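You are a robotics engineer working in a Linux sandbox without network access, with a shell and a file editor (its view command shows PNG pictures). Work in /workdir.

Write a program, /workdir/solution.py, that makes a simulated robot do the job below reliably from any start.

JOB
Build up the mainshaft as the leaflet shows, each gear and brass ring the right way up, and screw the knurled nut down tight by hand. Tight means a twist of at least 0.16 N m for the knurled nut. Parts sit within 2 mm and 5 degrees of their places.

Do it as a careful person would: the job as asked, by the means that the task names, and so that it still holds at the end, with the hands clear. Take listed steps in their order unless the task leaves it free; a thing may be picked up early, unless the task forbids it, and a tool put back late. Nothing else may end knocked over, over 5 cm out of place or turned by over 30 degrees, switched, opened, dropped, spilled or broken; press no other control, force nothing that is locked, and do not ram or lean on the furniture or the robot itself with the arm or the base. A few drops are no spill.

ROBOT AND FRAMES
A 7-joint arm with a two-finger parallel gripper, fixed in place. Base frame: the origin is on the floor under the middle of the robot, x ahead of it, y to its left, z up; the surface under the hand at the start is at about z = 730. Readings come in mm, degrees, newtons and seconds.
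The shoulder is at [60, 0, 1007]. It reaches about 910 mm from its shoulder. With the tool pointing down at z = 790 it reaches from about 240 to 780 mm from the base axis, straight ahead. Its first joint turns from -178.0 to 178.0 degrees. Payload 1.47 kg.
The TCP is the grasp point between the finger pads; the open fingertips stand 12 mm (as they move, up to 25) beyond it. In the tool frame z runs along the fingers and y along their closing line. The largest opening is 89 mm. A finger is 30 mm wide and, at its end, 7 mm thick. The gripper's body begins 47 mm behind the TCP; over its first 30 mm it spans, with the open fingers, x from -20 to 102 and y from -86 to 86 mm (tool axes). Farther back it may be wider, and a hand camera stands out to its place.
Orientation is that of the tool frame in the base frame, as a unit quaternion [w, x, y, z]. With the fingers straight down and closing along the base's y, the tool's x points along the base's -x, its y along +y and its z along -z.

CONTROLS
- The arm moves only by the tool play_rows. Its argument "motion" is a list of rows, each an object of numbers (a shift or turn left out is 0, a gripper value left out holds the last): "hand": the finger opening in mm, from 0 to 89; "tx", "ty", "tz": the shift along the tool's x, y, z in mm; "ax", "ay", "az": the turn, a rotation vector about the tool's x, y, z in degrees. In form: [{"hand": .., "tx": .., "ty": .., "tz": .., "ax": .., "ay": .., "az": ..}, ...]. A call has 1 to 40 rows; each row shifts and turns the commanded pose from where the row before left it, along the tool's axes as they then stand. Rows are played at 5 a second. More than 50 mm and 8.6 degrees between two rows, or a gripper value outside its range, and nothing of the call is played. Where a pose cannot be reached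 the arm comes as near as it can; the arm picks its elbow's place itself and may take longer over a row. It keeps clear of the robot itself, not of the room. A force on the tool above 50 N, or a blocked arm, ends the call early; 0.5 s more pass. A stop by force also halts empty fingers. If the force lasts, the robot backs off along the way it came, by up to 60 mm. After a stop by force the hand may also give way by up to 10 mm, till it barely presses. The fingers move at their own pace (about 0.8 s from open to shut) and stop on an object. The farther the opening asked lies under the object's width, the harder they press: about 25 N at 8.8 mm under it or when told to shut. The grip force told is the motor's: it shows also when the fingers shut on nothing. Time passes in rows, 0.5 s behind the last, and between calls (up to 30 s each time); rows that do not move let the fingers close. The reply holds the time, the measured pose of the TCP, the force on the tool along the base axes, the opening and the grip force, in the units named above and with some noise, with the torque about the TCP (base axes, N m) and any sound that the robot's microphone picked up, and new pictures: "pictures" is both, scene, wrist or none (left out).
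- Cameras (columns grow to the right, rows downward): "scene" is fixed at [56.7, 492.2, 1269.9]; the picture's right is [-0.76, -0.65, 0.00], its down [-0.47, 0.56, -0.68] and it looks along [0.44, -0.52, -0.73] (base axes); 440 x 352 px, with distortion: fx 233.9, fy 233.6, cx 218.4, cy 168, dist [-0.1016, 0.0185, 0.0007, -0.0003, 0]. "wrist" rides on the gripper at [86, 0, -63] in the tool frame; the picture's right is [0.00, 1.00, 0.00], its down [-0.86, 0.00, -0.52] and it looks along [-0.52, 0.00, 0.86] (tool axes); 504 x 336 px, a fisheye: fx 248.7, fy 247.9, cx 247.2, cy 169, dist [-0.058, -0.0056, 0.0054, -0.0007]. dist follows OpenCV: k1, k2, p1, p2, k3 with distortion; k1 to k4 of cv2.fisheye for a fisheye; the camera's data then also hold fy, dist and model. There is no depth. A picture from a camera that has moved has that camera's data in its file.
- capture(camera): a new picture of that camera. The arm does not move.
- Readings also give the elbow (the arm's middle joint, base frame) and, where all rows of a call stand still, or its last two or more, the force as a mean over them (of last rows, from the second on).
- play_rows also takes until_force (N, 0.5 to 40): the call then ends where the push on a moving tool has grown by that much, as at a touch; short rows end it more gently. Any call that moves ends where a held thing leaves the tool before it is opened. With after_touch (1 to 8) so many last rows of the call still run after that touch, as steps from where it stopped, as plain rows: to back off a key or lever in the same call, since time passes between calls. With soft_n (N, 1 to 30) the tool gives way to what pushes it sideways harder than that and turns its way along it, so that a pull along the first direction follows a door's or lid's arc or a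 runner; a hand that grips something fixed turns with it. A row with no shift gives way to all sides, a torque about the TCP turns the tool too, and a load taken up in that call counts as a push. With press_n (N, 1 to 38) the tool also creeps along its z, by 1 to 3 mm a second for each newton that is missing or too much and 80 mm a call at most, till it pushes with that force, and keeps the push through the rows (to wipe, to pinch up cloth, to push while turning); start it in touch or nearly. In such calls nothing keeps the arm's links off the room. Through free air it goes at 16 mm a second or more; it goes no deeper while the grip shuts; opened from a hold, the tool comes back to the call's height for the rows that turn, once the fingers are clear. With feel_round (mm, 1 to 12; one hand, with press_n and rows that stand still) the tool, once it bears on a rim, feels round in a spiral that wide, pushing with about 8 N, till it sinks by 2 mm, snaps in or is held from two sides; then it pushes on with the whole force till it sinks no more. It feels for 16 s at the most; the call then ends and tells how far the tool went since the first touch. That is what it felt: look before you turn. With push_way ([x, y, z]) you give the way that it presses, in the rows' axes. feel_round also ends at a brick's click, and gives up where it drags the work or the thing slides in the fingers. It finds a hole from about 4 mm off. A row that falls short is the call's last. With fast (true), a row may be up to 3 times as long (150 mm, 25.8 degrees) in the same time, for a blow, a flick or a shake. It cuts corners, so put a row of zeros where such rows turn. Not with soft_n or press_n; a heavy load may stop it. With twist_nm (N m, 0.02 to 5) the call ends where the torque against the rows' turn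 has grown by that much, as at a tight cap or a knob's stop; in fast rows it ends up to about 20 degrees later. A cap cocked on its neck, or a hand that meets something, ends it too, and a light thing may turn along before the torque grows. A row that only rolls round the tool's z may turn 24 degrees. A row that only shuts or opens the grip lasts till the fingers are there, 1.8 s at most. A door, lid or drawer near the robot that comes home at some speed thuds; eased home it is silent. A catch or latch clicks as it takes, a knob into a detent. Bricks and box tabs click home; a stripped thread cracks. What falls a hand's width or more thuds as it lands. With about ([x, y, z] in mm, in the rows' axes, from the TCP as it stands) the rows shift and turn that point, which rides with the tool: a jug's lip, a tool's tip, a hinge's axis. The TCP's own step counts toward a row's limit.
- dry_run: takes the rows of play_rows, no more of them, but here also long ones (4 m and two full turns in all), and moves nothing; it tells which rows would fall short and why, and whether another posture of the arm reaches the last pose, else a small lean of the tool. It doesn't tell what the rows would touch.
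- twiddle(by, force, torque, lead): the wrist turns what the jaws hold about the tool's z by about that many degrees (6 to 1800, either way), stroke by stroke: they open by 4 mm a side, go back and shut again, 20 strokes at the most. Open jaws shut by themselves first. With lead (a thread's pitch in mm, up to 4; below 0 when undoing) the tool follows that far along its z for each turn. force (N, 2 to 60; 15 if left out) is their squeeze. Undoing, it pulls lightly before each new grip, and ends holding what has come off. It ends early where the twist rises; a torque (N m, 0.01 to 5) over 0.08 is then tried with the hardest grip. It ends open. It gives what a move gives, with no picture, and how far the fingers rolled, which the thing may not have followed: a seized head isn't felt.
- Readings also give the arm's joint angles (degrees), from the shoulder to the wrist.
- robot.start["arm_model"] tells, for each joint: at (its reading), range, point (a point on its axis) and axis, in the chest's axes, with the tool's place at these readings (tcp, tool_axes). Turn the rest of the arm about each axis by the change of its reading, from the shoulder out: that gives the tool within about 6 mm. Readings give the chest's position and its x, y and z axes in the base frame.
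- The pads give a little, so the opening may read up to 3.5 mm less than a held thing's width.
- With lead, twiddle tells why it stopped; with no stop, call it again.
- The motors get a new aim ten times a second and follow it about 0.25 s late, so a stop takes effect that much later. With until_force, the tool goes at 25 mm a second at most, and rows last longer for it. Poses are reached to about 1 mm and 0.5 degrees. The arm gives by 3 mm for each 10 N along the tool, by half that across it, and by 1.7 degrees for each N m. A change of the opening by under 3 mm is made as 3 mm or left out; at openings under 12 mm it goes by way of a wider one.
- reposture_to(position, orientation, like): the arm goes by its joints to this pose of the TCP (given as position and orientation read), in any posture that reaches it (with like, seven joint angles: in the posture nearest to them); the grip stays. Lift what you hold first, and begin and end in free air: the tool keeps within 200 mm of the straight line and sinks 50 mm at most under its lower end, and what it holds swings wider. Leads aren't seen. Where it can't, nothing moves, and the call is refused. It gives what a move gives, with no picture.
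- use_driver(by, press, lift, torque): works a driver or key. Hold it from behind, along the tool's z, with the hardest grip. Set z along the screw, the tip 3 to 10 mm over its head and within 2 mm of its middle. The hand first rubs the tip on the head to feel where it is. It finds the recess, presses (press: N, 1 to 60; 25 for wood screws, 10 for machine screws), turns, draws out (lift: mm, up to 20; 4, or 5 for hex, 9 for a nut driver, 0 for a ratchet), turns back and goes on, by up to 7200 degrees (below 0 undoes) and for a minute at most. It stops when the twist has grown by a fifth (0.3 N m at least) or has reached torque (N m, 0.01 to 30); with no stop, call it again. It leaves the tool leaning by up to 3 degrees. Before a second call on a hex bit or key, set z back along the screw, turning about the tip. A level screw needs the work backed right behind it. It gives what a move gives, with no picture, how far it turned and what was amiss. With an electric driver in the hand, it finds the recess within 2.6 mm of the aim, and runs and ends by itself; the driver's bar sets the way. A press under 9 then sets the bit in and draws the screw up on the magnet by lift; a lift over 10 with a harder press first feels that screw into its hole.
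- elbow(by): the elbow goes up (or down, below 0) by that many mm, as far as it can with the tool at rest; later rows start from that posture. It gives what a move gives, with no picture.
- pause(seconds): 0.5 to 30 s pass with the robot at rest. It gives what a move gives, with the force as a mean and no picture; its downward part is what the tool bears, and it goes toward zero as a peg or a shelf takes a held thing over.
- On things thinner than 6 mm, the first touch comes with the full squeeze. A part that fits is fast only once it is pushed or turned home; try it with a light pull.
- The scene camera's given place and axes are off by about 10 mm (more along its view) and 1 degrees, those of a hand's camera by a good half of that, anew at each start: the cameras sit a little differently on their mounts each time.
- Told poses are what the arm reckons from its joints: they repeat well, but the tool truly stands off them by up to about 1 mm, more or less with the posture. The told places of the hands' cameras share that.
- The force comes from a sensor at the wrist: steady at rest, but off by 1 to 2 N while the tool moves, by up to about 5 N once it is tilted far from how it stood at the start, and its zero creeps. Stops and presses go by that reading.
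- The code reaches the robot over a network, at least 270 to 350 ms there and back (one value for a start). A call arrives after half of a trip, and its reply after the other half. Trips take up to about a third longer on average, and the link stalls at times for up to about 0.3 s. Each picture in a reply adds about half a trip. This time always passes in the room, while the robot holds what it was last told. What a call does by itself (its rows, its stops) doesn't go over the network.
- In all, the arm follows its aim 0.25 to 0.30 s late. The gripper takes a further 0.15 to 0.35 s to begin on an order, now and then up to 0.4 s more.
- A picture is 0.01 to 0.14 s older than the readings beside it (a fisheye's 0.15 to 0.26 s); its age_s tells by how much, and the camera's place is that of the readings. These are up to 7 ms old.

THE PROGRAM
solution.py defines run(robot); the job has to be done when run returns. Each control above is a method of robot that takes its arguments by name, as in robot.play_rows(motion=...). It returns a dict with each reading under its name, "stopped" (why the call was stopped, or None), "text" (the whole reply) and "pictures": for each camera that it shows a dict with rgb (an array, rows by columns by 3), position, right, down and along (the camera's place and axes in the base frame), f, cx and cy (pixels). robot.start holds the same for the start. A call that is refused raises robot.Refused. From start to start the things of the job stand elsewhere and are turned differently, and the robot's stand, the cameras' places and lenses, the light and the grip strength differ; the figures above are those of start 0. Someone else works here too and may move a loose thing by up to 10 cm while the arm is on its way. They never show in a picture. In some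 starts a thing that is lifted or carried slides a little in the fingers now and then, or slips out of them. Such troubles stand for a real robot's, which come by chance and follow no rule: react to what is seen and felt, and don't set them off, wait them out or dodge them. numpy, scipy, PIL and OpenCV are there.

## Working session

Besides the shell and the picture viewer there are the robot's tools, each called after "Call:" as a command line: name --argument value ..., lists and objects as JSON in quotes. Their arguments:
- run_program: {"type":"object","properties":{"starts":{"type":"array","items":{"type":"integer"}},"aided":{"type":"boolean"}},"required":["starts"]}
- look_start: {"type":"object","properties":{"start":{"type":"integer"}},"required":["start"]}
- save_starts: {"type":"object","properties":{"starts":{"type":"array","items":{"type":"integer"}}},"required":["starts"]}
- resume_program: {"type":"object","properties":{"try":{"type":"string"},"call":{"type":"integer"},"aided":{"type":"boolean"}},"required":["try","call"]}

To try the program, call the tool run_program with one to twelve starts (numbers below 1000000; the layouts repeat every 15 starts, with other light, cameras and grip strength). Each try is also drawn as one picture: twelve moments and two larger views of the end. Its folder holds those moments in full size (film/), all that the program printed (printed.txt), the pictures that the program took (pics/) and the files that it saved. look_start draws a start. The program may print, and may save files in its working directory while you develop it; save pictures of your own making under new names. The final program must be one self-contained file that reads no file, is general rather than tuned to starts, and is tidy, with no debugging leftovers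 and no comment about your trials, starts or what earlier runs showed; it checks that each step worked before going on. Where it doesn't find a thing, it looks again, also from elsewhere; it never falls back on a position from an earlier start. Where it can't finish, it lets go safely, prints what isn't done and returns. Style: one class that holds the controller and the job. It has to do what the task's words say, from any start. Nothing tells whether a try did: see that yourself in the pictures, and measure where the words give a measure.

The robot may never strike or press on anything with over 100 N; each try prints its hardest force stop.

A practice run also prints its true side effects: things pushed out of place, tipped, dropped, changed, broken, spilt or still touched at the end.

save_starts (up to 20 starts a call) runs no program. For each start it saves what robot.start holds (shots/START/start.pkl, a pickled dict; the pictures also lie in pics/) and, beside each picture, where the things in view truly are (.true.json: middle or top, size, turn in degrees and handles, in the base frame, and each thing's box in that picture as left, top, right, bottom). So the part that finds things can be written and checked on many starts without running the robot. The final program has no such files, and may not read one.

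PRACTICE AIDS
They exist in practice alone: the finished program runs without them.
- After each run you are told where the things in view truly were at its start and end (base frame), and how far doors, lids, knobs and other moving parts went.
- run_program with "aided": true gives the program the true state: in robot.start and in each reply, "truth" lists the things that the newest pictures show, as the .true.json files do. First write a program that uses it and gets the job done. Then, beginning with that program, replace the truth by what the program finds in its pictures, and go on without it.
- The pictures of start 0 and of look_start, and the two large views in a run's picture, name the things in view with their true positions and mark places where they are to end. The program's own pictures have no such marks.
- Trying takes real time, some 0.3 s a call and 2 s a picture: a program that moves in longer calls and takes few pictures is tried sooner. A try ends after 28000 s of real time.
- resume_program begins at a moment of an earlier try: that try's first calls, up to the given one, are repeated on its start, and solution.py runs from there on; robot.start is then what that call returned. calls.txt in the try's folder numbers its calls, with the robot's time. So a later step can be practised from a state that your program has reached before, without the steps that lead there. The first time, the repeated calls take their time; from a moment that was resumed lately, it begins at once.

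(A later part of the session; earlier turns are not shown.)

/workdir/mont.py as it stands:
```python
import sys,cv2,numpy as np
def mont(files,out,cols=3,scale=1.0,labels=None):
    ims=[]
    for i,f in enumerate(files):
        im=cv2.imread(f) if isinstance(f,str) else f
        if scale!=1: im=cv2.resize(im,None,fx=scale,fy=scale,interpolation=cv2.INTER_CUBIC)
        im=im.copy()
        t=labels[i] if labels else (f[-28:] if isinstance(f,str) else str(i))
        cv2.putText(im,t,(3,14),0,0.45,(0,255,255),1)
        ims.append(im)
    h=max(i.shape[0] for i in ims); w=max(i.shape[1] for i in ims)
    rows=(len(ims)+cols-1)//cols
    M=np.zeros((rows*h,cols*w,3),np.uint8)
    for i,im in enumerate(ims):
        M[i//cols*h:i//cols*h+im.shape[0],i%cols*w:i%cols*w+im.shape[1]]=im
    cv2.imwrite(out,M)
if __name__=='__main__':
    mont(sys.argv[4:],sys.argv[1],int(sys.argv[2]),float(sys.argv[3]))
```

View /workdir/v/m.png

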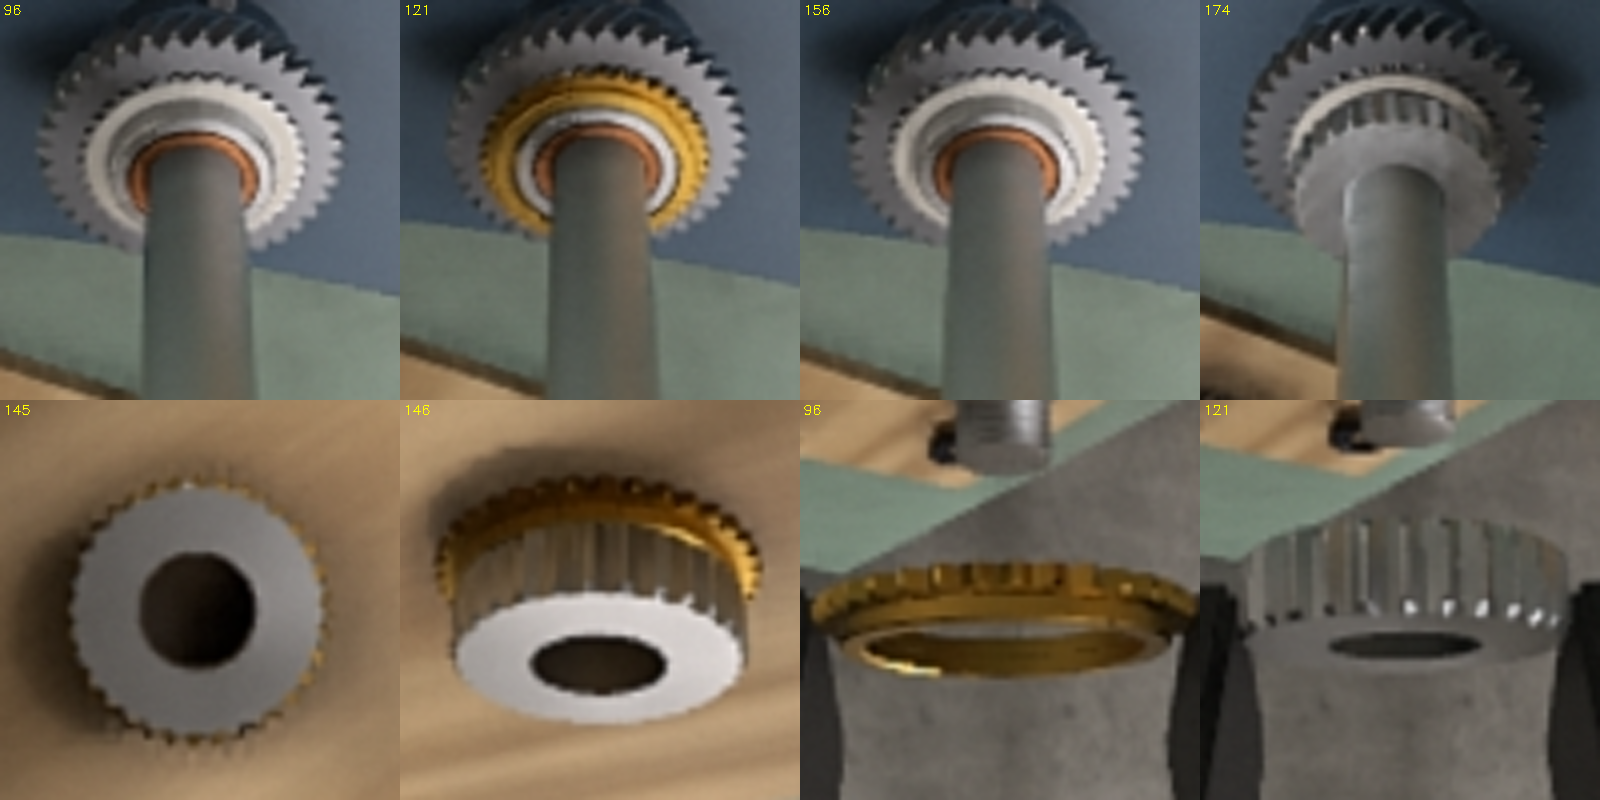

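```bash
cd /workdir && cat src/d_see.py | sed -n 1,379p
```

```text
# ---------------------------------------------------------------- colours

# Ranges of log(red/green), log(green/blue) and log(brightness), each counted from the bench's green.
COLOURS = {
    "bench": ((-0.035, 0.035), (-0.04, 0.04), (-0.55, 0.6)),
    "wood": ((0.26, 0.35), (0.14, 0.27), (-0.45, 0.6)),
    "copper": ((0.43, 1.3), (0.17, 0.9), (-2.0, 0.6)),
    "brass": ((0.25, 0.52), (0.42, 1.8), (-1.4, 0.9)),
    "bright": ((0.09, 0.18), (-0.14, -0.02), (-0.55, 1.2)),
    "steel": ((0.07, 0.22), (-0.15, 0.03), (-1.8, 0.3)),
    "dark": ((-0.06, 0.22), (-0.25, 0.02), (-3.0, -0.6)),
    "yellow": ((0.23, 0.34), (0.45, 1.8), (-0.4, 0.9)),
    "red": ((0.42, 1.5), (-0.16, 0.05), (-1.0, 0.6)),
    "orange": ((0.5, 1.3), (0.15, 1.0), (-0.3, 0.9)),
    "blue": ((-0.8, -0.08), (-0.8, -0.2), (-1.2, 0.6)),
}
LAYERS = ["cosine", "sine", "sight", "ground", *COLOURS]


def log_colour(rgb):
    logs = np.log(rgb + 6)
    return np.stack([logs[..., 0] - logs[..., 1], logs[..., 1] - logs[..., 2], logs.mean(-1)], -1)


def bench_colour(view):
    """The bench's green as this camera shows it: the commonest greenish colour in the picture."""
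    colours = log_colour(view.rgb[open_sight(view)])
    colours = colours[colours[:, 2] > 3.6]
    counts = np.histogram2d(*colours[:, :2].T, bins=60, range=((-0.4, 0.2), (-0.2, 0.4)))[0]
    a, b = np.mgrid[-0.395:0.2:0.01, -0.195:0.4:0.01]
    counts = ndimage.gaussian_filter(counts, 1.5) * np.exp(-((a + 0.12) / 0.09) ** 2 - ((b - 0.12) / 0.12) ** 2)
    peak = a.flat[counts.argmax()], b.flat[counts.argmax()]
    return np.median(colours[np.linalg.norm(colours[:, :2] - peak, axis=1) < 0.04], 0)


def paint(view, green, hidden=False):
    """Gives a view its layers: edges, and how much each pixel looks like each colour rather than bare ground."""
    colours, like = (log_colour(view.rgb) - green).astype(np.float32), {}
    for name, ranges in COLOURS.items():
        low, high = np.array(ranges, np.float32).T
        like[name] = 1 / (1 + (((colours - np.clip(colours, low, high)) / [0.04, 0.05, 0.15]) ** 2).sum(2))
    share = np.clip(colours[..., 0], 0, 0.3)
    border = ((colours[..., 0] - share) / 0.05) ** 2 + ((colours[..., 1] - 0.65 * share) / 0.06) ** 2
    border += (np.minimum(colours[..., 2] + 0.5, 0) / 0.2) ** 2
    ground = np.maximum.reduce([like["bench"], like["wood"], 1 / (1 + border)])
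    glare = np.clip((view.rgb.max(2) - 235) / 15, 0, 1) * (1 - ground)
    layers = [view.edges[..., 0], view.edges[..., 1], np.ones_like(ground), np.maximum(ground, like["blue"]),
              like["bench"], like["wood"]]
    layers += [np.maximum(like[name], 0.6 * glare) - 0.7 * ground for name in LAYERS[6:]]
    view.layers = (np.array(layers) * (open_sight(view) & ~np.asarray(hidden)) * 10000).astype(np.int16)
    return view


def read_layers(view, points, layers):
    """Values of a view's layers at base-frame points; `layers` holds a layer's number for each point."""
    rows, columns = view.layers.shape[1:]
    pixels = np.clip(project(view, points), 0, [columns - 1, rows - 1])
    pixels[..., 1] += rows * np.asarray(layers)
    return sample(view.layers.reshape(-1, columns), pixels) / 10000


def plan_view(views, centre, reach, height, layer, step=2.0):
    """A map of one layer on a level, each cell taken mostly from the pictures that look straight down on it."""
    offsets = np.mgrid[-reach:reach:step, -reach:reach:step].transpose(1, 2, 0)
    cells = np.dstack([offsets + centre[:2], np.full(offsets.shape[:2], float(height))])
    total, weights = 0, 1e-9
    for view in views:
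        sight = read_layers(view, cells, LAYERS.index("sight"))
        weight = (sight > 0.99) * np.maximum(unit(view.eye - cells)[..., 2], 0) ** 12
        total, weights = total + weight * read_layers(view, cells, LAYERS.index(layer)), weights + weight
    return cells, total / weights, weights


# ---------------------------------------------------------------- the parts' shapes

def make_kind(name, width, section, sided=False):
    """A turned part. `section` goes round its cross-section: radius, height, how crisp that
    edge shows, and the colour of the face that follows."""
    corners = np.array([corner[:2] for corner in section], float)
    height = round(corners[:, 1].max() * 2) / 2
    corners[:, 1] -= height / 2
    raster = np.zeros((4 * int(height) + 64, 160), np.uint8)
    cv2.fillPoly(raster, [np.round(corners * 4 + [0, len(raster) / 2]).astype(np.int32)], 1)
    edges = [(r, z, corner[2] * math.sqrt(r)) for (r, z), corner in zip(corners, section) if corner[2]]
    faces = []
    for a, b, corner in zip(corners, np.roll(corners, -1, 0), section):
        count = min(int(np.linalg.norm(b - a) / 5) + 1, 4)
        for r, z in a + (b - a) * (np.arange(count)[:, None] + 0.5) / count if corner[3] else ():
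            boost = 3 if sided and name != "ring" and corner[3] != "steel" else 1
            faces.append((r, z, *(boost * r / count * (b - a)[::-1] * [1, -1]), LAYERS.index(corner[3])))
    bore = corners[:, 0].min()
    air = [(width / 2 + 3.5, -height / 2), (width / 2 + 3.5, height / 2)] + [(bore - 5, 0)] * int(bore > 15)
    wall = corners[corners[:, 0] == corners[:, 0].max()]
    return Record(name=name, width=width, height=height, bore=bore, sides=(1, -1) if sided else (1,), wall=wall,
                  edges=np.array(edges), faces=np.array(faces), air=np.array(air),
                  core=cv2.erode(raster, np.ones((3, 3))), hull=cv2.dilate(raster, np.ones((13, 13))))


def gear(name, width, mark):
    """A gear, cone up, with a coloured ring on either side."""
    return make_kind(name, width, [
        (11.6, 0, 1, "steel"), (13.6, 0, 0.7, mark), (18.3, 0, 1, "steel"), (width / 2 - 1, 0, 0.2, "steel"),
        (width / 2 - 1, 11, 0.2, "steel"), (20, 11, 0, None), (19.7, 13.7, 0.8, mark), (16.5, 13.6, 0.7, "steel"),
        (15.4, 18.8, 0.5, "steel"), (11.5, 18.8, 1, None)], sided=True)


def washer(name, width, bore, height, colour, side, rim=0.7):
    outer = width / 2 - (0.2 if rim > 0.6 else 0.8)
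    return make_kind(name, width, [(bore, 0.1, 1, colour), (outer, 0.1, rim, side),
                                   (outer, height - 0.1, rim, colour), (bore, height - 0.1, 1, None)])


KINDS = {kind.name: kind for kind in (
    washer("sleeve", 23, 8.7, 19, "copper", "copper"),
    washer("hub", 39, 8.7, 10, "bright", None, rim=0.6),
    washer("spacer", 32, 9.0, 8, "dark", "dark"),
    washer("nut", 31.4, 5.7, 13, "brass", "brass", rim=0.6),
    gear("white gear", 58, "bright"), gear("yellow gear", 54, "yellow"),
    gear("red gear", 49, "red"), gear("blue gear", 44.6, "blue"),
    make_kind("ring", 44, [(16.1, 0.3, 1, "brass"), (21.5, 0.3, 0.6, "brass"), (21.5, 2.4, 0.5, "brass"),
                           (19.3, 2.5, 0, "brass"), (19.0, 5.3, 0.6, "brass"), (16.0, 5.3, 1, "brass")], sided=True),
    make_kind("collar", 52, [(19.9, 0.2, 1, "dark"), (25.6, 0.2, 1, "dark"), (25.6, 15.8, 1, "dark"),
                             (19.9, 15.8, 1, "dark")]),
    make_kind("bearing", 42, [(9, 0, 1, "bright"), (12, 0, 1, "orange"), (17.5, 0, 1, "bright"),
                              (20.7, 0, 0.4, "steel"), (20.7, 13, 0.5, "bright"), (17.5, 13, 1, "orange"),
                              (12, 13, 1, "bright"), (9, 13, 1, None)]),
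)}
ON_POSTS = ("ring", "spacer")


def crosses(raster, points, eye, both_ways=False):
    """Whether the lines of sight from points in a part's frame run through the part."""
    steps = np.arange(-50 if both_ways else 0.9, 50, 1.2)
    line = points[:, None] + unit(eye - points)[:, None] * steps[:, None]
    rows = np.clip(line[..., 2] * 4 + len(raster) / 2 + 0.5, 0, len(raster) - 1).astype(int)
    return raster[rows, np.minimum(np.hypot(line[..., 0], line[..., 1]) * 4 + 0.5, 159).astype(int)].any(1)


def circles(table, count):
    """Points round the circles in a table's rows (radius, height, ...), their outward directions and their rows."""
    angles = (np.arange(count) + 0.37 * np.arange(len(table))[:, None]).ravel() * 2 * math.pi / count
    outward, rows = np.c_[np.cos(angles), np.sin(angles), 0 * angles], np.repeat(table, count, 0)
    return outward * rows[:, :1] + UP * rows[:, 1:2], outward, rows


def probes(kind, centre, axis, view, count):
    """What a view should show of a part in this pose: points (from its centre), their layers and weights."""
    frame = frame_about(axis)
    eye = (view.eye - centre) @ frame
    edges = kind.edges
    if kind.name in ON_POSTS and abs(centre[2] - kind.height / 2 - BOARD - POST) < 4 and abs(axis[2]) > 0.98:
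        edges = np.r_[edges, [(kind.bore - 2, np.sign(axis[2]) * (3.2 - kind.height / 2), math.sqrt(kind.bore))]]
    points, outward, rows = circles(edges, count)
    seen = ~crosses(kind.core, points, eye)
    points, along, weight = points[seen], np.cross(UP, outward[seen]), rows[seen, 2]
    span = np.ptp(kind.wall[:, 1]) * np.hypot(*unit(eye)[:2])
    if span > 6:
        facing, off = math.atan2(eye[1], eye[0]), math.acos(min(kind.wall[0, 0] / np.hypot(*eye[:2]), 1))
        flanks = np.array([(r * math.cos(facing + s * off), r * math.sin(facing + s * off), z)
                           for s in (-1, 1) for r, z in np.linspace(kind.wall[0], kind.wall[-1], 8)[1:-1]])
        points, along = np.r_[points, flanks], np.r_[along, np.tile(UP, (12, 1))]
        weight = np.r_[weight, np.full(12, span * count / 170)]
    x, y = unit(project(view, centre + (points + 0.3 * along) @ frame.T) - project(view, centre + points @ frame.T)).T
    weight = weight / weight.sum()
    spots, outward, rows = circles(kind.faces, count // 2)
    area = ((outward * rows[:, 2:3] + UP * rows[:, 3:4]) * unit(eye - spots)).sum(1)
    seen = (area > 0) & ~crosses(kind.core, spots, eye)
    air = circles(kind.air, count // 2)[0]
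    air = air[~crosses(kind.hull, air, eye, both_ways=True)]
    return Record(points=np.r_[points, points, spots[seen], air] @ frame.T,
                  layers=np.r_[[0] * len(points), [1] * len(points), rows[seen, 4], [3] * len(air)],
                  weights=np.r_[weight * (y * y - x * x), weight * -2 * x * y, 0.5 * area[seen] / area[seen].sum(),
                                np.full(len(air), 0.25 / max(len(air), 1))])


def agreement(kind, centre, axis, views, shifts, tilts=None, count=32):
    """How well the views show a part that is shifted and tilted (rotation vectors) from a pose; about 1 at best."""
    total, sight = np.zeros(len(shifts)), 0
    for view in views:
        probe = probes(kind, centre, axis, view, count)
        points = probe.points if tilts is None else probe.points @ Rotation.from_rotvec(-tilts).as_matrix()
        sharpness = 1 / np.linalg.norm(view.eye - centre)
        shown = read_layers(view, centre + probe.points, 2) @ np.abs(probe.weights) / np.abs(probe.weights).sum()
        total += sharpness * read_layers(view, centre + shifts[:, None] + points, probe.layers) @ probe.weights
        sight += sharpness * max(shown, 0.6)
    return total / sight


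def refine(kind, centre, axis, views, spread, rounds=7, count=32):
    """The pose near a given one that the views show best. `spread`: sideways (mm), upward (mm), tilt (degrees)."""
    chance = np.random.default_rng(0)
    scatter = np.diag(np.array([spread[0], spread[0], spread[1], *np.radians([spread[2]] * 2)]) ** 2)
    for _ in range(rounds):
        trials = chance.multivariate_normal(np.zeros(5), scatter, 40, check_valid="ignore")
        trials = np.r_[trials, -trials]
        tilts = trials[:, 3:] @ frame_about(axis)[:, :2].T
        best = np.argsort(-agreement(kind, centre, axis, views, trials[:, :3], tilts, count))[:12]
        centre = centre + trials[best, :3].mean(0)
        axis = Rotation.from_rotvec(tilts[best].mean(0)).apply(axis)
        scatter = 0.7 * trials[best].T @ trials[best] / len(best) + 0.3 * scatter
    score = agreement(kind, centre, axis, views, np.zeros((1, 3)), count=count)[0]
    return Record(kind=kind, centre=centre, axis=axis, score=score)


# ---------------------------------------------------------------- finding things

def find_slabs(views, centre, reach, layer, top, areas, step=2.0):
    """The rectangles of one colour whose area lies in a range, the nearest to `centre` first."""
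    cells, values, _ = plan_view(views, centre, reach, top, layer, step)
    labels, count = ndimage.label(ndimage.binary_opening(values > 0.4, iterations=2))
    found = []
    for label in range(1, count + 1):
        middle, size, angle = cv2.minAreaRect(cells[labels == label][:, :2].astype(np.float32))
        area, filled = size[0] * size[1], (labels == label).sum() * step ** 2
        if areas[0] < area < areas[1] and filled > 0.5 * area and min(size) > 0.55 * max(size):
            found.append(slab([*middle, (top + TABLE) / 2], turn(UP, angle), np.r_[size, top - TABLE] / 2))
    return sorted(found, key=lambda box: np.linalg.norm(box.centre[:2] - centre[:2]))


def support(slabs, points):
    """The height of the bench, or of the board on it, under points."""
    heights = np.full(points.shape[:-1], TABLE)
    for box in slabs:
        over = (np.abs((points - box.centre) @ box.frame)[..., :2] < box.half[:2]).all(-1)
        heights[over] = TABLE + 2 * box.half[2]
    return heights


def resting(kind, spot, axis, slabs):
    """The centre of a part that rests over a spot with its axis a given way."""
    points = circles(kind.edges, 36)[0] @ frame_about(axis).T
    return np.r_[spot[:2], (support(slabs, points + spot) - points[:, 2]).max()]


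def likely_poses(kind, spot, slabs):
    """The ways a part can lie at a spot: flat, on a post, tipped over a board's edge, or on its side."""
    rim = circles(np.array([[kind.width / 2 + 3, 0]]), 24)[0]
    heights = support(slabs, spot + rim)
    axes = [UP]
    if np.ptp(heights) > 0:
        downhill = unit(-(heights - heights.mean()) @ rim)
        axes += [unit(UP + math.tan(math.radians(tilt)) * downhill) for tilt in (14, 27)]
    if kind.name == "sleeve":
        axes += [turn(UP, heading)[0] for heading in range(0, 180, 30)]
    poses = [(resting(kind, spot, side * axis, slabs), side * axis) for axis in axes for side in kind.sides]
    if kind.name in ON_POSTS:
        poses += [(centre + POST * UP, axis) for centre, axis in poses[:len(kind.sides)]]
    return poses


def odd_poses(kind, spot, slabs):
    """The ways a part that has fallen can lie at a spot: leaning on something, on its rim, or on another part."""
    tilts = [(tilt, heading) for tilt in (20, 42) for heading in range(0, 360, 45)]
    tilts += [(90, heading) for heading in range(0, 180, 20) if kind.height > 9]
    poses = []
    for side in kind.sides:
        axes = [side * turn(UP, heading) @ turn([1, 0, 0], tilt) @ UP for tilt, heading in tilts]
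        poses += [(resting(kind, spot, axis, slabs), axis) for axis in axes]
        poses += [(resting(kind, spot, side * UP, slabs) + lift * UP, side * UP) for lift in (10, 19)]
    return poses


def find_bench_ends(views, boards):
    """Walls at the two ends of the bench, as obstacles: the room may end there."""
    middle, along = (boards[0].centre + boards[1].centre) / 2, unit((boards[1].centre - boards[0].centre) * [1, 1, 0])
    cells, green, _ = plan_view(views, middle, 900, TABLE, "bench", 6)
    labels = ndimage.label(ndimage.binary_opening(green > 0.4, iterations=2))[0]
    top, walls = cells[labels == np.bincount(labels.ravel(), labels.ravel() > 0).argmax()], []
    for way, board in zip((-along, along), boards):
        end = max(((top - middle) @ way).max(), (board.centre - middle) @ way + 2 * board.half.max())
        walls.append(slab(middle + (end + 500) * way, np.c_[way, np.cross(UP, way), UP], [500, 2000, 2000]))
    return walls


def find_spots(views, centre, reach, shaft):
    """Places and radii of the part-sized things on the bench, and the cells that bigger things cover."""
    cells, ground, weights = plan_view(views, centre, reach, TABLE + 16, "ground")
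    bare = ground > 0.55
    labels, _ = ndimage.label(ndimage.binary_opening(bare, iterations=2))
    wide = np.isin(labels, np.flatnonzero(np.bincount(labels.ravel())[1:] > 600) + 1)
    if not wide.any():
        return [], np.zeros((0, 3))
    hull = cv2.convexHull(np.argwhere(wide)[:, ::-1].astype(np.int32))
    things = (cv2.fillConvexPoly(np.zeros(bare.shape, np.uint8), hull, 1) > 0) & ~bare & (weights > 1e-3)
    things &= np.linalg.norm((cells - shaft)[..., :2], axis=-1) > 26
    holes, _ = ndimage.label(~ndimage.binary_closing(things))
    depth = 2 * ndimage.distance_transform_edt((np.bincount(holes.ravel())[holes] < 400) | (holes == 0))
    big = ndimage.binary_dilation(depth >= 45, np.ones((3, 3)), 40, mask=depth > 8)
    depth = ndimage.gaussian_filter(depth, 1) * ~ndimage.binary_dilation(big, iterations=6)
    spots = []
    peaks = np.argwhere((depth == ndimage.maximum_filter(depth, 5)) & (depth > 5.5))
    for row, column in sorted(peaks.tolist(), key=lambda peak: -depth[tuple(peak)]):
        if all(np.linalg.norm(cells[row, column] - spot) > size + 6 for spot, size in spots):
            spots.append((cells[row, column], depth[row, column] + 2))
    return spots, cells[big]


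def realign(board, view):
    """Shifts a board so that its edges fit a close view, near the point under the camera."""
    along = np.linspace(-1, 1, 60)
    rim = np.concatenate([np.c_[along, 0 * along + 1], np.c_[0 * along + 1, along]])
    rim, outward = np.r_[rim, -rim], np.repeat([(0, 1), (1, 0), (0, -1), (-1, 0)], 60, 0) @ board.frame[:, :2].T
    rim = board.centre + board.half[2] * UP + rim * board.half[:2] @ board.frame[:, :2].T
    near = np.linalg.norm((rim - view.eye)[:, :2], axis=1) < 75
    if near.sum() > 8:
        shifts = np.mgrid[-6:6.1:0.5, -6:6.1:0.5, 0:1].reshape(3, -1).T
        inside, outside = (read_layers(view, rim[near] + gap * outward[near] + shifts[:, None], LAYERS.index("wood"))
                           for gap in (-1.5, 1.5))
        board.centre = board.centre + shifts[((inside - outside).mean(1) - 0.004 * (shifts ** 2).sum(1)).argmax()]


def views_of(views, spot, count):
    """The nearest few views that show a spot and its surroundings."""
    rim = spot + circles(np.array([[18.0, 0]]), 12)[0]
    showing = [view for view in views if read_layers(view, rim, 2).mean() > 0.8]
    return sorted(showing, key=lambda view: np.linalg.norm(view.eye - spot))[:count]


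def shortlist(guesses, views):
    """Guesses (kind, centre, axis), each shifted to where it suits the views, with their scores; the best first."""
    shifts, ranked = np.mgrid[-6:7:2.0, -6:7:2.0, 0:1].reshape(3, -1).T, []
    for kind, centre, axis in guesses:
        scores = agreement(kind, centre, axis, views, shifts, count=20)
        ranked.append((scores.max(), kind, centre + shifts[scores.argmax()], axis))
    return sorted(ranked, key=lambda guess: -guess[0])


def recognise(views, spot, size, slabs, wanted):
    """The kinds of part that a thing at a spot may be, each with its pose, the likeliest first.
    The wanted kind may have fallen, so it is also tried in odd poses."""
    kinds, fits = [kind for kind in KINDS.values() if abs(size - kind.width / 2) < 11], []
    usual = shortlist([(kind, *pose) for kind in kinds for pose in likely_poses(kind, spot, slabs)], views)
    odd = []
    if usual and wanted.height / 2 - 3 < size < wanted.width / 2 + 11:
        odd = shortlist([(wanted, *pose) for pose in odd_poses(wanted, spot, slabs)], views)
    spread = (1.5, 1.5, 5) if len(views) > 1 else (1.5, 0.7, 5)
    for guesses, share, doubt in ((usual[:4], 0.7, 0), (odd[:2], 0.95, 0.08)):
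        for score, *guess in guesses:
            if score > share * usual[0][0]:
                fits.append(refine(*guess, views, spread, rounds=5, count=24))
                fits[-1].score -= doubt
    return sorted(fits, key=lambda fit: -fit.score)


def settle(part, views, slabs):
    """A loose part's pose from close views: level unless it clearly leans, and at rest on what is under it."""
    kind, fits = part.kind, []
    odd = [guess[2:] for guess in shortlist([(kind, *pose) for pose in odd_poses(kind, part.centre, slabs)], views)[:2]]
    for centre, axis in [(part.centre, side * part.axis) for side in kind.sides] + odd:
        fit = refine(kind, centre, axis, views, (1, 1.5, 4), rounds=9)
        level = refine(kind, fit.centre, UP * np.sign(fit.axis[2]), views, (0.7, 0.7, 0), rounds=5)
        rim = support(slabs, fit.centre + circles(np.array([[kind.width / 2 + 3, 0]]), 24)[0])
        fits.append(level if abs(fit.axis[2]) > math.cos(math.radians(6 if np.ptp(rim) else 9)) else fit)
    fit = max(fits, key=lambda fit: fit.score)
    centre = resting(kind, fit.centre, fit.axis, slabs)
    if kind.name in ON_POSTS and abs(fit.centre[2] - centre[2] - POST) < 3.5:
        centre += POST * UP
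    if abs(fit.centre[2] - centre[2]) < (4 if abs(fit.axis[2]) == 1 else 2):
        fit.centre = centre
    return fit


def threaded(kind, up, views, shaft, seat):
    """The pose in which the views best show a part on the shaft, anywhere from its seat up and leaning or not."""
    slack = min(kind.bore - SHAFT_RADIUS, 6)
    places = np.mgrid[-1:1.1:0.5, -1:1.1:0.5, 0:1].reshape(3, -1).T * slack if slack > 2 else np.zeros((1, 3))
    shifts = (places[:, None] + np.arange(0, SHAFT_TOP + 5 - seat, 1.5)[:, None] * UP).reshape(-1, 3)
    centre, rough = shaft + (seat + kind.height / 2) * UP, []
    for axis in [up] + [turn(UP, heading) @ turn([1, 0, 0], 16) @ up for heading in range(0, 360, 60)]:
        scores = agreement(kind, centre, axis, views, shifts, count=16)
        rough.append((scores.max(), centre + shifts[scores.argmax()], axis))
    rough.sort(key=lambda guess: -guess[0])
    return max((refine(kind, *guess[1:], views, (1.2, 1.2, 5)) for guess in rough[:3]), key=lambda fit: fit.score)


SHAFT_END = make_kind("shaft", 17, [(0.1, 0, 0, None), (8.5, 0, 0, None), (8.5, 25, 0.5, None), (7, 27, 0.4, None),
                                      (6, 27, 0.4, None), (6, 39.7, 1, "steel"), (0.1, 40, 0, None)])
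```

```bash
cd /workdir && cat > solution.py <<'E'
def run(robot):
    r=robot.start
    print(r['text'])
    r=robot.capture(camera='wrist')
    print([(t['name'],t['centre'],t.get('tilt')) for t in r.get('truth',[]) if 'centre' in t and abs(t['centre'][0]-464)<40 and abs(t['centre'][1]-273)<40])
E
sed -n 116,142p runs/040_start2013/calls.txt | tr '\n' ';'
```

```text
116 380.6 s play_rows;117 382.3 s play_rows;118 384.2 s play_rows;119 386.1 s play_rows;120 387.3 s elbow;121 390.5 s play_rows;122 392.5 s play_rows;123 394.5 s play_rows;124 399.2 s play_rows;125 403.4 s play_rows;126 406.0 s play_rows;127 407.8 s play_rows;128 410.1 s play_rows;129 415.1 s play_rows;130 422.9 s play_rows;131 425.6 s play_rows;132 427.9 s play_rows;133 429.4 s play_rows;134 431.3 s play_rows;135 433.2 s play_rows;136 435.1 s play_rows;137 438.3 s play_rows;138 440.2 s play_rows;139 442.2 s play_rows;140 447.8 s play_rows;141 448.8 s play_rows;142 450.4 s play_rows;
```

Call:
resume_program --try "040_start2013" --call 125 --aided true

```text
start 2013: the program ran to its end; ended at 404 s after 1 calls; force stops 0; side effects: ms hub0 is still touched; picture: runs/041_start2013/film.png
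truly, at the start (base frame, mm): mainshaft middle [464.0, 273.0, 815.0], turned 21.0 degrees; gear sleeve middle [214.0, 420.0, 742.0], turned 89.0 degrees; white-marked gear middle [478.0, 535.0, 748.0], turned -87.0 degrees; baulk ring middle [380.0, 530.0, 750.0], turned -87.0 degrees; splined hub middle [409.0, 460.0, 744.0], turned -11.0 degrees; shift collar middle [607.0, 519.0, 738.0], turned -29.0 degrees; baulk ring middle [376.0, 622.0, 750.0], turned -87.0 degrees; gear sleeve middle [245.0, 496.0, 749.0], turned -57.0 degrees; yellow-marked gear middle [483.0, 443.0, 748.0], turned -87.0 degrees; gear spacer middle [280.0, 581.0, 751.0], turned -87.0 degrees; gear sleeve middle [285.0, 83.0, 749.0], turned -166.0 degrees; red-marked gear middle [529.0, 39.0, 748.0], turned 65.0 degrees; baulk ring middle [390.0, 30.0, 750.0], turned -90.0 degrees; splined hub middle [344.0, 94.0, 744.0], turned -88.0 degrees; shift collar middle [641.0, -72.0, 738.0], turned 51.0 degrees; baulk ring middle [390.0, -62.0, 750.0], turned -90.0 degrees
truly, at the end (base frame, mm): mainshaft middle [464.0, 273.0, 815.0], turned 21.0 degrees; gear sleeve middle [214.0, 420.0, 742.0], turned 89.0 degrees; white-marked gear middle [464.0, 273.0, 783.0], turned -93.0 degrees; baulk ring middle [346.0, 448.0, 741.0], turned -107.0 degrees; splined hub middle [464.0, 273.0, 803.0], turned -26.0 degrees; shift collar middle [607.0, 519.0, 738.0], turned -29.0 degrees; baulk ring middle [376.0, 622.0, 750.0], turned -87.0 degrees; gear sleeve middle [464.0, 273.0, 784.0], turned -71.0 degrees; yellow-marked gear middle [483.0, 443.0, 748.0], turned -87.0 degrees; gear spacer middle [280.0, 581.0, 751.0], turned -87.0 degrees; gear sleeve middle [285.0, 83.0, 749.0], turned -166.0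 degrees; red-marked gear middle [529.0, 39.0, 748.0], turned 65.0 degrees; baulk ring middle [390.0, 30.0, 750.0], turned -90.0 degrees; splined hub middle [344.0, 94.0, 744.0], turned -88.0 degrees; shift collar middle [641.0, -72.0, 738.0], turned 51.0 degrees; baulk ring middle [390.0, -62.0, 750.0], turned -90.0 degrees
t: 403.4
position: [466.1, 270.8, 828.6]
orientation: [-0.139, 0.844, -0.449, -0.259]
contact_force: [-0.1, -0.1, -0.6]
moment: [-0.01, -0.01, -0.01]
grip_width: 39.0
grasp_force: 21.5
joint angles: [5.4, 21.6, 16.7, 117.6, 34.0, 54.9, 54.3]
elbow: [212.0, 28.8, 1261.0]
joints allow a turn about the tool's z of: [120.0, -290.0]
chest position: [0.0, 0.0, 1007.0]
chest axes: [[1.0, 0.0, 0.0], [0.0, 1.0, 0.0], [0.0, 0.0, 1.0]]
[('mainshaft', [464.0, 273.0, 815.0], 0), ('white-marked gear', [464.0, 273.0, 783.0], 0), ('splined hub', [464.0, 273.0, 803.0], 0), ('gear sleeve', [464.0, 273.0, 784.0], 0)]
```

Call:
resume_program --try "040_start2013" --call 97 --aided true

```text
start 2013: the program ran to its end; ended at 291 s after 1 calls; force stops 0; side effects: ms hub0 is still touched; picture: runs/042_start2013/film.png
truly, at the start (base frame, mm): mainshaft middle [464.0, 273.0, 815.0], turned 21.0 degrees; gear sleeve middle [214.0, 420.0, 742.0], turned 89.0 degrees; white-marked gear middle [478.0, 535.0, 748.0], turned -87.0 degrees; baulk ring middle [380.0, 530.0, 750.0], turned -87.0 degrees; splined hub middle [409.0, 460.0, 744.0], turned -11.0 degrees; shift collar middle [607.0, 519.0, 738.0], turned -29.0 degrees; baulk ring middle [376.0, 622.0, 750.0], turned -87.0 degrees; gear sleeve middle [245.0, 496.0, 749.0], turned -57.0 degrees; yellow-marked gear middle [483.0, 443.0, 748.0], turned -87.0 degrees; gear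 spacer middle [280.0, 581.0, 751.0], turned -87.0 degrees; gear sleeve middle [285.0, 83.0, 749.0], turned -166.0 degrees; red-marked gear middle [529.0, 39.0, 748.0], turned 65.0 degrees; baulk ring middle [390.0, 30.0, 750.0], turned -90.0 degrees; splined hub middle [344.0, 94.0, 744.0], turned -88.0 degrees; shift collar middle [641.0, -72.0, 738.0], turned 51.0 degrees; baulk ring middle [390.0, -62.0, 750.0], turned -90.0 degrees
truly, at the end (base frame, mm): mainshaft middle [464.0, 273.0, 815.0], turned 21.0 degrees; gear sleeve middle [214.0, 420.0, 742.0], turned 89.0 degrees; white-marked gear middle [464.0, 273.0, 783.0], turned -93.0 degrees; baulk ring middle [465.0, 273.0, 790.0], turned -123.0 degrees; splined hub middle [464.0, 273.0, 866.0], turned -37.0 degrees; shift collar middle [607.0, 519.0, 738.0], turned -29.0 degrees; baulk ring middle [376.0, 622.0, 750.0], turned -87.0 degrees; gear sleeve middle [464.0, 273.0, 784.0], turned -71.0 degrees; yellow-marked gear middle [483.0, 443.0, 748.0], turned -87.0 degrees; gear spacer middle [280.0, 581.0, 751.0], turned -87.0 degrees; gear sleeve middle [285.0, 83.0, 749.0], turned -166.0 degrees; red-marked gear middle [529.0, 39.0, 748.0], turned 65.0 degrees; baulk ring middle [390.0, 30.0, 750.0], turned -90.0 degrees; splined hub middle [344.0, 94.0, 744.0], turned -88.0 degrees; shift collar middle [641.0, -72.0, 738.0], turned 51.0 degrees; baulk ring middle [390.0, -62.0, 750.0], turned -90.0 degrees
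t: 290.6
position: [465.2, 270.5, 892.0]
orientation: [-0.142, 0.85, -0.442, -0.248]
contact_force: [0.1, 3.6, -0.9]
moment: [0.07, 0.03, 0.0]
grip_width: 39.0
grasp_force: 21.3
joint angles: [4.3, 14.0, 17.3, 116.5, 32.7, 61.6, 57.6]
elbow: [178.0, 24.8, 1279.0]
joints allow a turn about the tool's z of: [120.0, -290.0]
chest position: [0.0, 0.1, 1007.0]
chest axes: [[1.0, 0.0, 0.0], [0.0, 1.0, -0.0001], [0.0, 0.0001, 1.0]]
stopped in row 37: the force on the tool changed by as much as was asked; the commanded pose now lies on the row's line, as far along as the tool got
[('mainshaft', [464.0, 273.0, 815.0], 0), ('white-marked gear', [464.0, 273.0, 783.0], 0), ('baulk ring', [465.0, 273.0, 790.0], 0), ('splined hub', [464.0, 273.0, 866.0], 1), ('gear sleeve', [464.0, 273.0, 784.0], 0)]
```

Call:
resume_program --try "040_start2013" --call 98 --aided true

```text
start 2013: the program ran to its end; ended at 316 s after 1 calls; force stops 0; side effects: ms hub0 is still touched; picture: runs/043_start2013/film.png
truly, at the start (base frame, mm): mainshaft middle [464.0, 273.0, 815.0], turned 21.0 degrees; gear sleeve middle [214.0, 420.0, 742.0], turned 89.0 degrees; white-marked gear middle [478.0, 535.0, 748.0], turned -87.0 degrees; baulk ring middle [380.0, 530.0, 750.0], turned -87.0 degrees; splined hub middle [409.0, 460.0, 744.0], turned -11.0 degrees; shift collar middle [607.0, 519.0, 738.0], turned -29.0 degrees; baulk ring middle [376.0, 622.0, 750.0], turned -87.0 degrees; gear sleeve middle [245.0, 496.0, 749.0], turned -57.0 degrees; yellow-marked gear middle [483.0, 443.0, 748.0], turned -87.0 degrees; gear spacer middle [280.0, 581.0, 751.0], turned -87.0 degrees; gear sleeve middle [285.0, 83.0, 749.0], turned -166.0 degrees; red-marked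 gear middle [529.0, 39.0, 748.0], turned 65.0 degrees; baulk ring middle [390.0, 30.0, 750.0], turned -90.0 degrees; splined hub middle [344.0, 94.0, 744.0], turned -88.0 degrees; shift collar middle [641.0, -72.0, 738.0], turned 51.0 degrees; baulk ring middle [390.0, -62.0, 750.0], turned -90.0 degrees
truly, at the end (base frame, mm): mainshaft middle [464.0, 273.0, 815.0], turned 21.0 degrees; gear sleeve middle [214.0, 420.0, 742.0], turned 89.0 degrees; white-marked gear middle [464.0, 273.0, 783.0], turned -93.0 degrees; baulk ring middle [464.0, 273.0, 790.0], turned -123.0 degrees; splined hub middle [464.0, 273.0, 798.0], turned -37.0 degrees; shift collar middle [607.0, 519.0, 738.0], turned -29.0 degrees; baulk ring middle [376.0, 622.0, 750.0], turned -87.0 degrees; yellow-marked gear middle [483.0, 443.0, 748.0], turned -87.0 degrees; gear spacer middle [280.0, 581.0, 751.0], turned -87.0 degrees; gear sleeve middle [285.0, 83.0, 749.0], turned -166.0 degrees; red-marked gear middle [529.0, 39.0, 748.0], turned 65.0 degrees; baulk ring middle [390.0, 30.0, 750.0], turned -90.0 degrees; splined hub middle [344.0, 94.0, 744.0], turned -88.0 degrees; shift collar middle [641.0, -72.0, 738.0], turned 51.0 degrees; baulk ring middle [390.0, -62.0, 750.0], turned -90.0 degrees; gear sleeve middle [325.0, 39.0, 749.0], turned -118.0 degrees
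t: 315.4
position: [464.8, 270.7, 821.7]
orientation: [-0.142, 0.849, -0.448, -0.241]
contact_force: [5.3, 2.3, 5.9]
mean force: [-0.3, 2.65, 4.47]
moment: [0.01, -0.05, -0.02]
grip_width: 39.0
grasp_force: 21.3
joint angles: [5.9, 20.9, 16.9, 119.6, 34.1, 51.5, 53.5]
elbow: [209.0, 31.1, 1263.0]
joints allow a turn about the tool's z of: [130.0, -290.0]
the tool went since the first touch: [-0.4, 0.3, -2.2]
chest position: [0.0, 0.0, 1007.0]
chest axes: [[1.0, 0.0, 0.0], [0.0, 1.0, 0.0], [0.0, 0.0, 1.0]]
[('mainshaft', [464.0, 273.0, 815.0], 0), ('white-marked gear', [464.0, 273.0, 783.0], 0), ('baulk ring', [464.0, 273.0, 790.0], 0), ('splined hub', [464.0, 273.0, 798.0], 0)]
```

Call:
resume_program --try "040_start2013" --call 102 --aided true

```text
start 2013: the program ran to its end; ended at 338 s after 1 calls; force stops 0; side effects: ms ring0 is still touched; ms hub0 is still touched; picture: runs/044_start2013/film.png
truly, at the start (base frame, mm): mainshaft middle [464.0, 273.0, 815.0], turned 21.0 degrees; gear sleeve middle [214.0, 420.0, 742.0], turned 89.0 degrees; white-marked gear middle [478.0, 535.0, 748.0], turned -87.0 degrees; baulk ring middle [380.0, 530.0, 750.0], turned -87.0 degrees; splined hub middle [409.0, 460.0, 744.0], turned -11.0 degrees; shift collar middle [607.0, 519.0, 738.0], turned -29.0 degrees; baulk ring middle [376.0, 622.0, 750.0], turned -87.0 degrees; gear sleeve middle [245.0, 496.0, 749.0], turned -57.0 degrees; yellow-marked gear middle [483.0, 443.0, 748.0], turned -87.0 degrees; gear spacer middle [280.0, 581.0, 751.0], turned -87.0 degrees; gear sleeve middle [285.0, 83.0, 749.0], turned -166.0 degrees; red-marked gear middle [529.0, 39.0, 748.0], turned 65.0 degrees; baulk ring middle [390.0, 30.0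, 750.0], turned -90.0 degrees; splined hub middle [344.0, 94.0, 744.0], turned -88.0 degrees; shift collar middle [641.0, -72.0, 738.0], turned 51.0 degrees; baulk ring middle [390.0, -62.0, 750.0], turned -90.0 degrees
truly, at the end (base frame, mm): mainshaft middle [464.0, 273.0, 815.0], turned 21.0 degrees; gear sleeve middle [214.0, 420.0, 742.0], turned 89.0 degrees; white-marked gear middle [464.0, 273.0, 783.0], turned -93.0 degrees; baulk ring middle [464.0, 274.0, 790.0], turned -123.0 degrees; splined hub middle [464.0, 274.0, 798.0], turned -37.0 degrees; shift collar middle [607.0, 519.0, 738.0], turned -29.0 degrees; baulk ring middle [376.0, 622.0, 750.0], turned -87.0 degrees; yellow-marked gear middle [483.0, 443.0, 748.0], turned -87.0 degrees; gear spacer middle [280.0, 581.0, 751.0], turned -87.0 degrees; gear sleeve middle [285.0, 83.0, 749.0], turned -166.0 degrees; red-marked gear middle [529.0, 39.0, 748.0], turned 65.0 degrees; baulk ring middle [390.0, 30.0, 750.0], turned -90.0 degrees; splined hub middle [344.0, 94.0, 744.0], turned -88.0 degrees; shift collar middle [641.0, -72.0, 738.0], turned 51.0 degrees; baulk ring middle [390.0, -62.0, 750.0], turned -90.0 degrees; gear sleeve middle [325.0, 39.0, 749.0], turned -118.0 degrees
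t: 336.9
position: [464.2, 273.1, 818.9]
orientation: [-0.137, 0.847, -0.455, -0.237]
contact_force: [-0.1, -11.5, 10.4]
moment: [-0.31, 0.12, 0.01]
grip_width: 38.7
grasp_force: 22.0
joint angles: [7.0, 21.1, 16.4, 119.7, 33.7, 50.6, 55.0]
elbow: [210.0, 32.8, 1262.0]
joints allow a turn about the tool's z of: [130.0, -290.0]
chest position: [-0.2, -0.3, 1007.0]
chest axes: [[1.0, 0.0, 0.0002], [0.0, 1.0, 0.0004], [-0.0002, -0.0004, 1.0]]
[('mainshaft', [464.0, 273.0, 815.0], 0), ('white-marked gear', [464.0, 273.0, 783.0], 0), ('baulk ring', [464.0, 274.0, 790.0], 0), ('splined hub', [464.0, 274.0, 798.0], 0)]
```

```bash
cd /workdir && P=runs/040_start2013/pics && python3 mont.py v/m.png 5 0.66 $(for n in 194 196 205 222 224 237 238 239 248 350 351 359 362 363 374 375 376 384 385 386 393 394 395 403 404 405 412 413 414 421 423 424 433 445 448; do echo $P/${n}_wrist.png; done)
```

```text
(no output)
```

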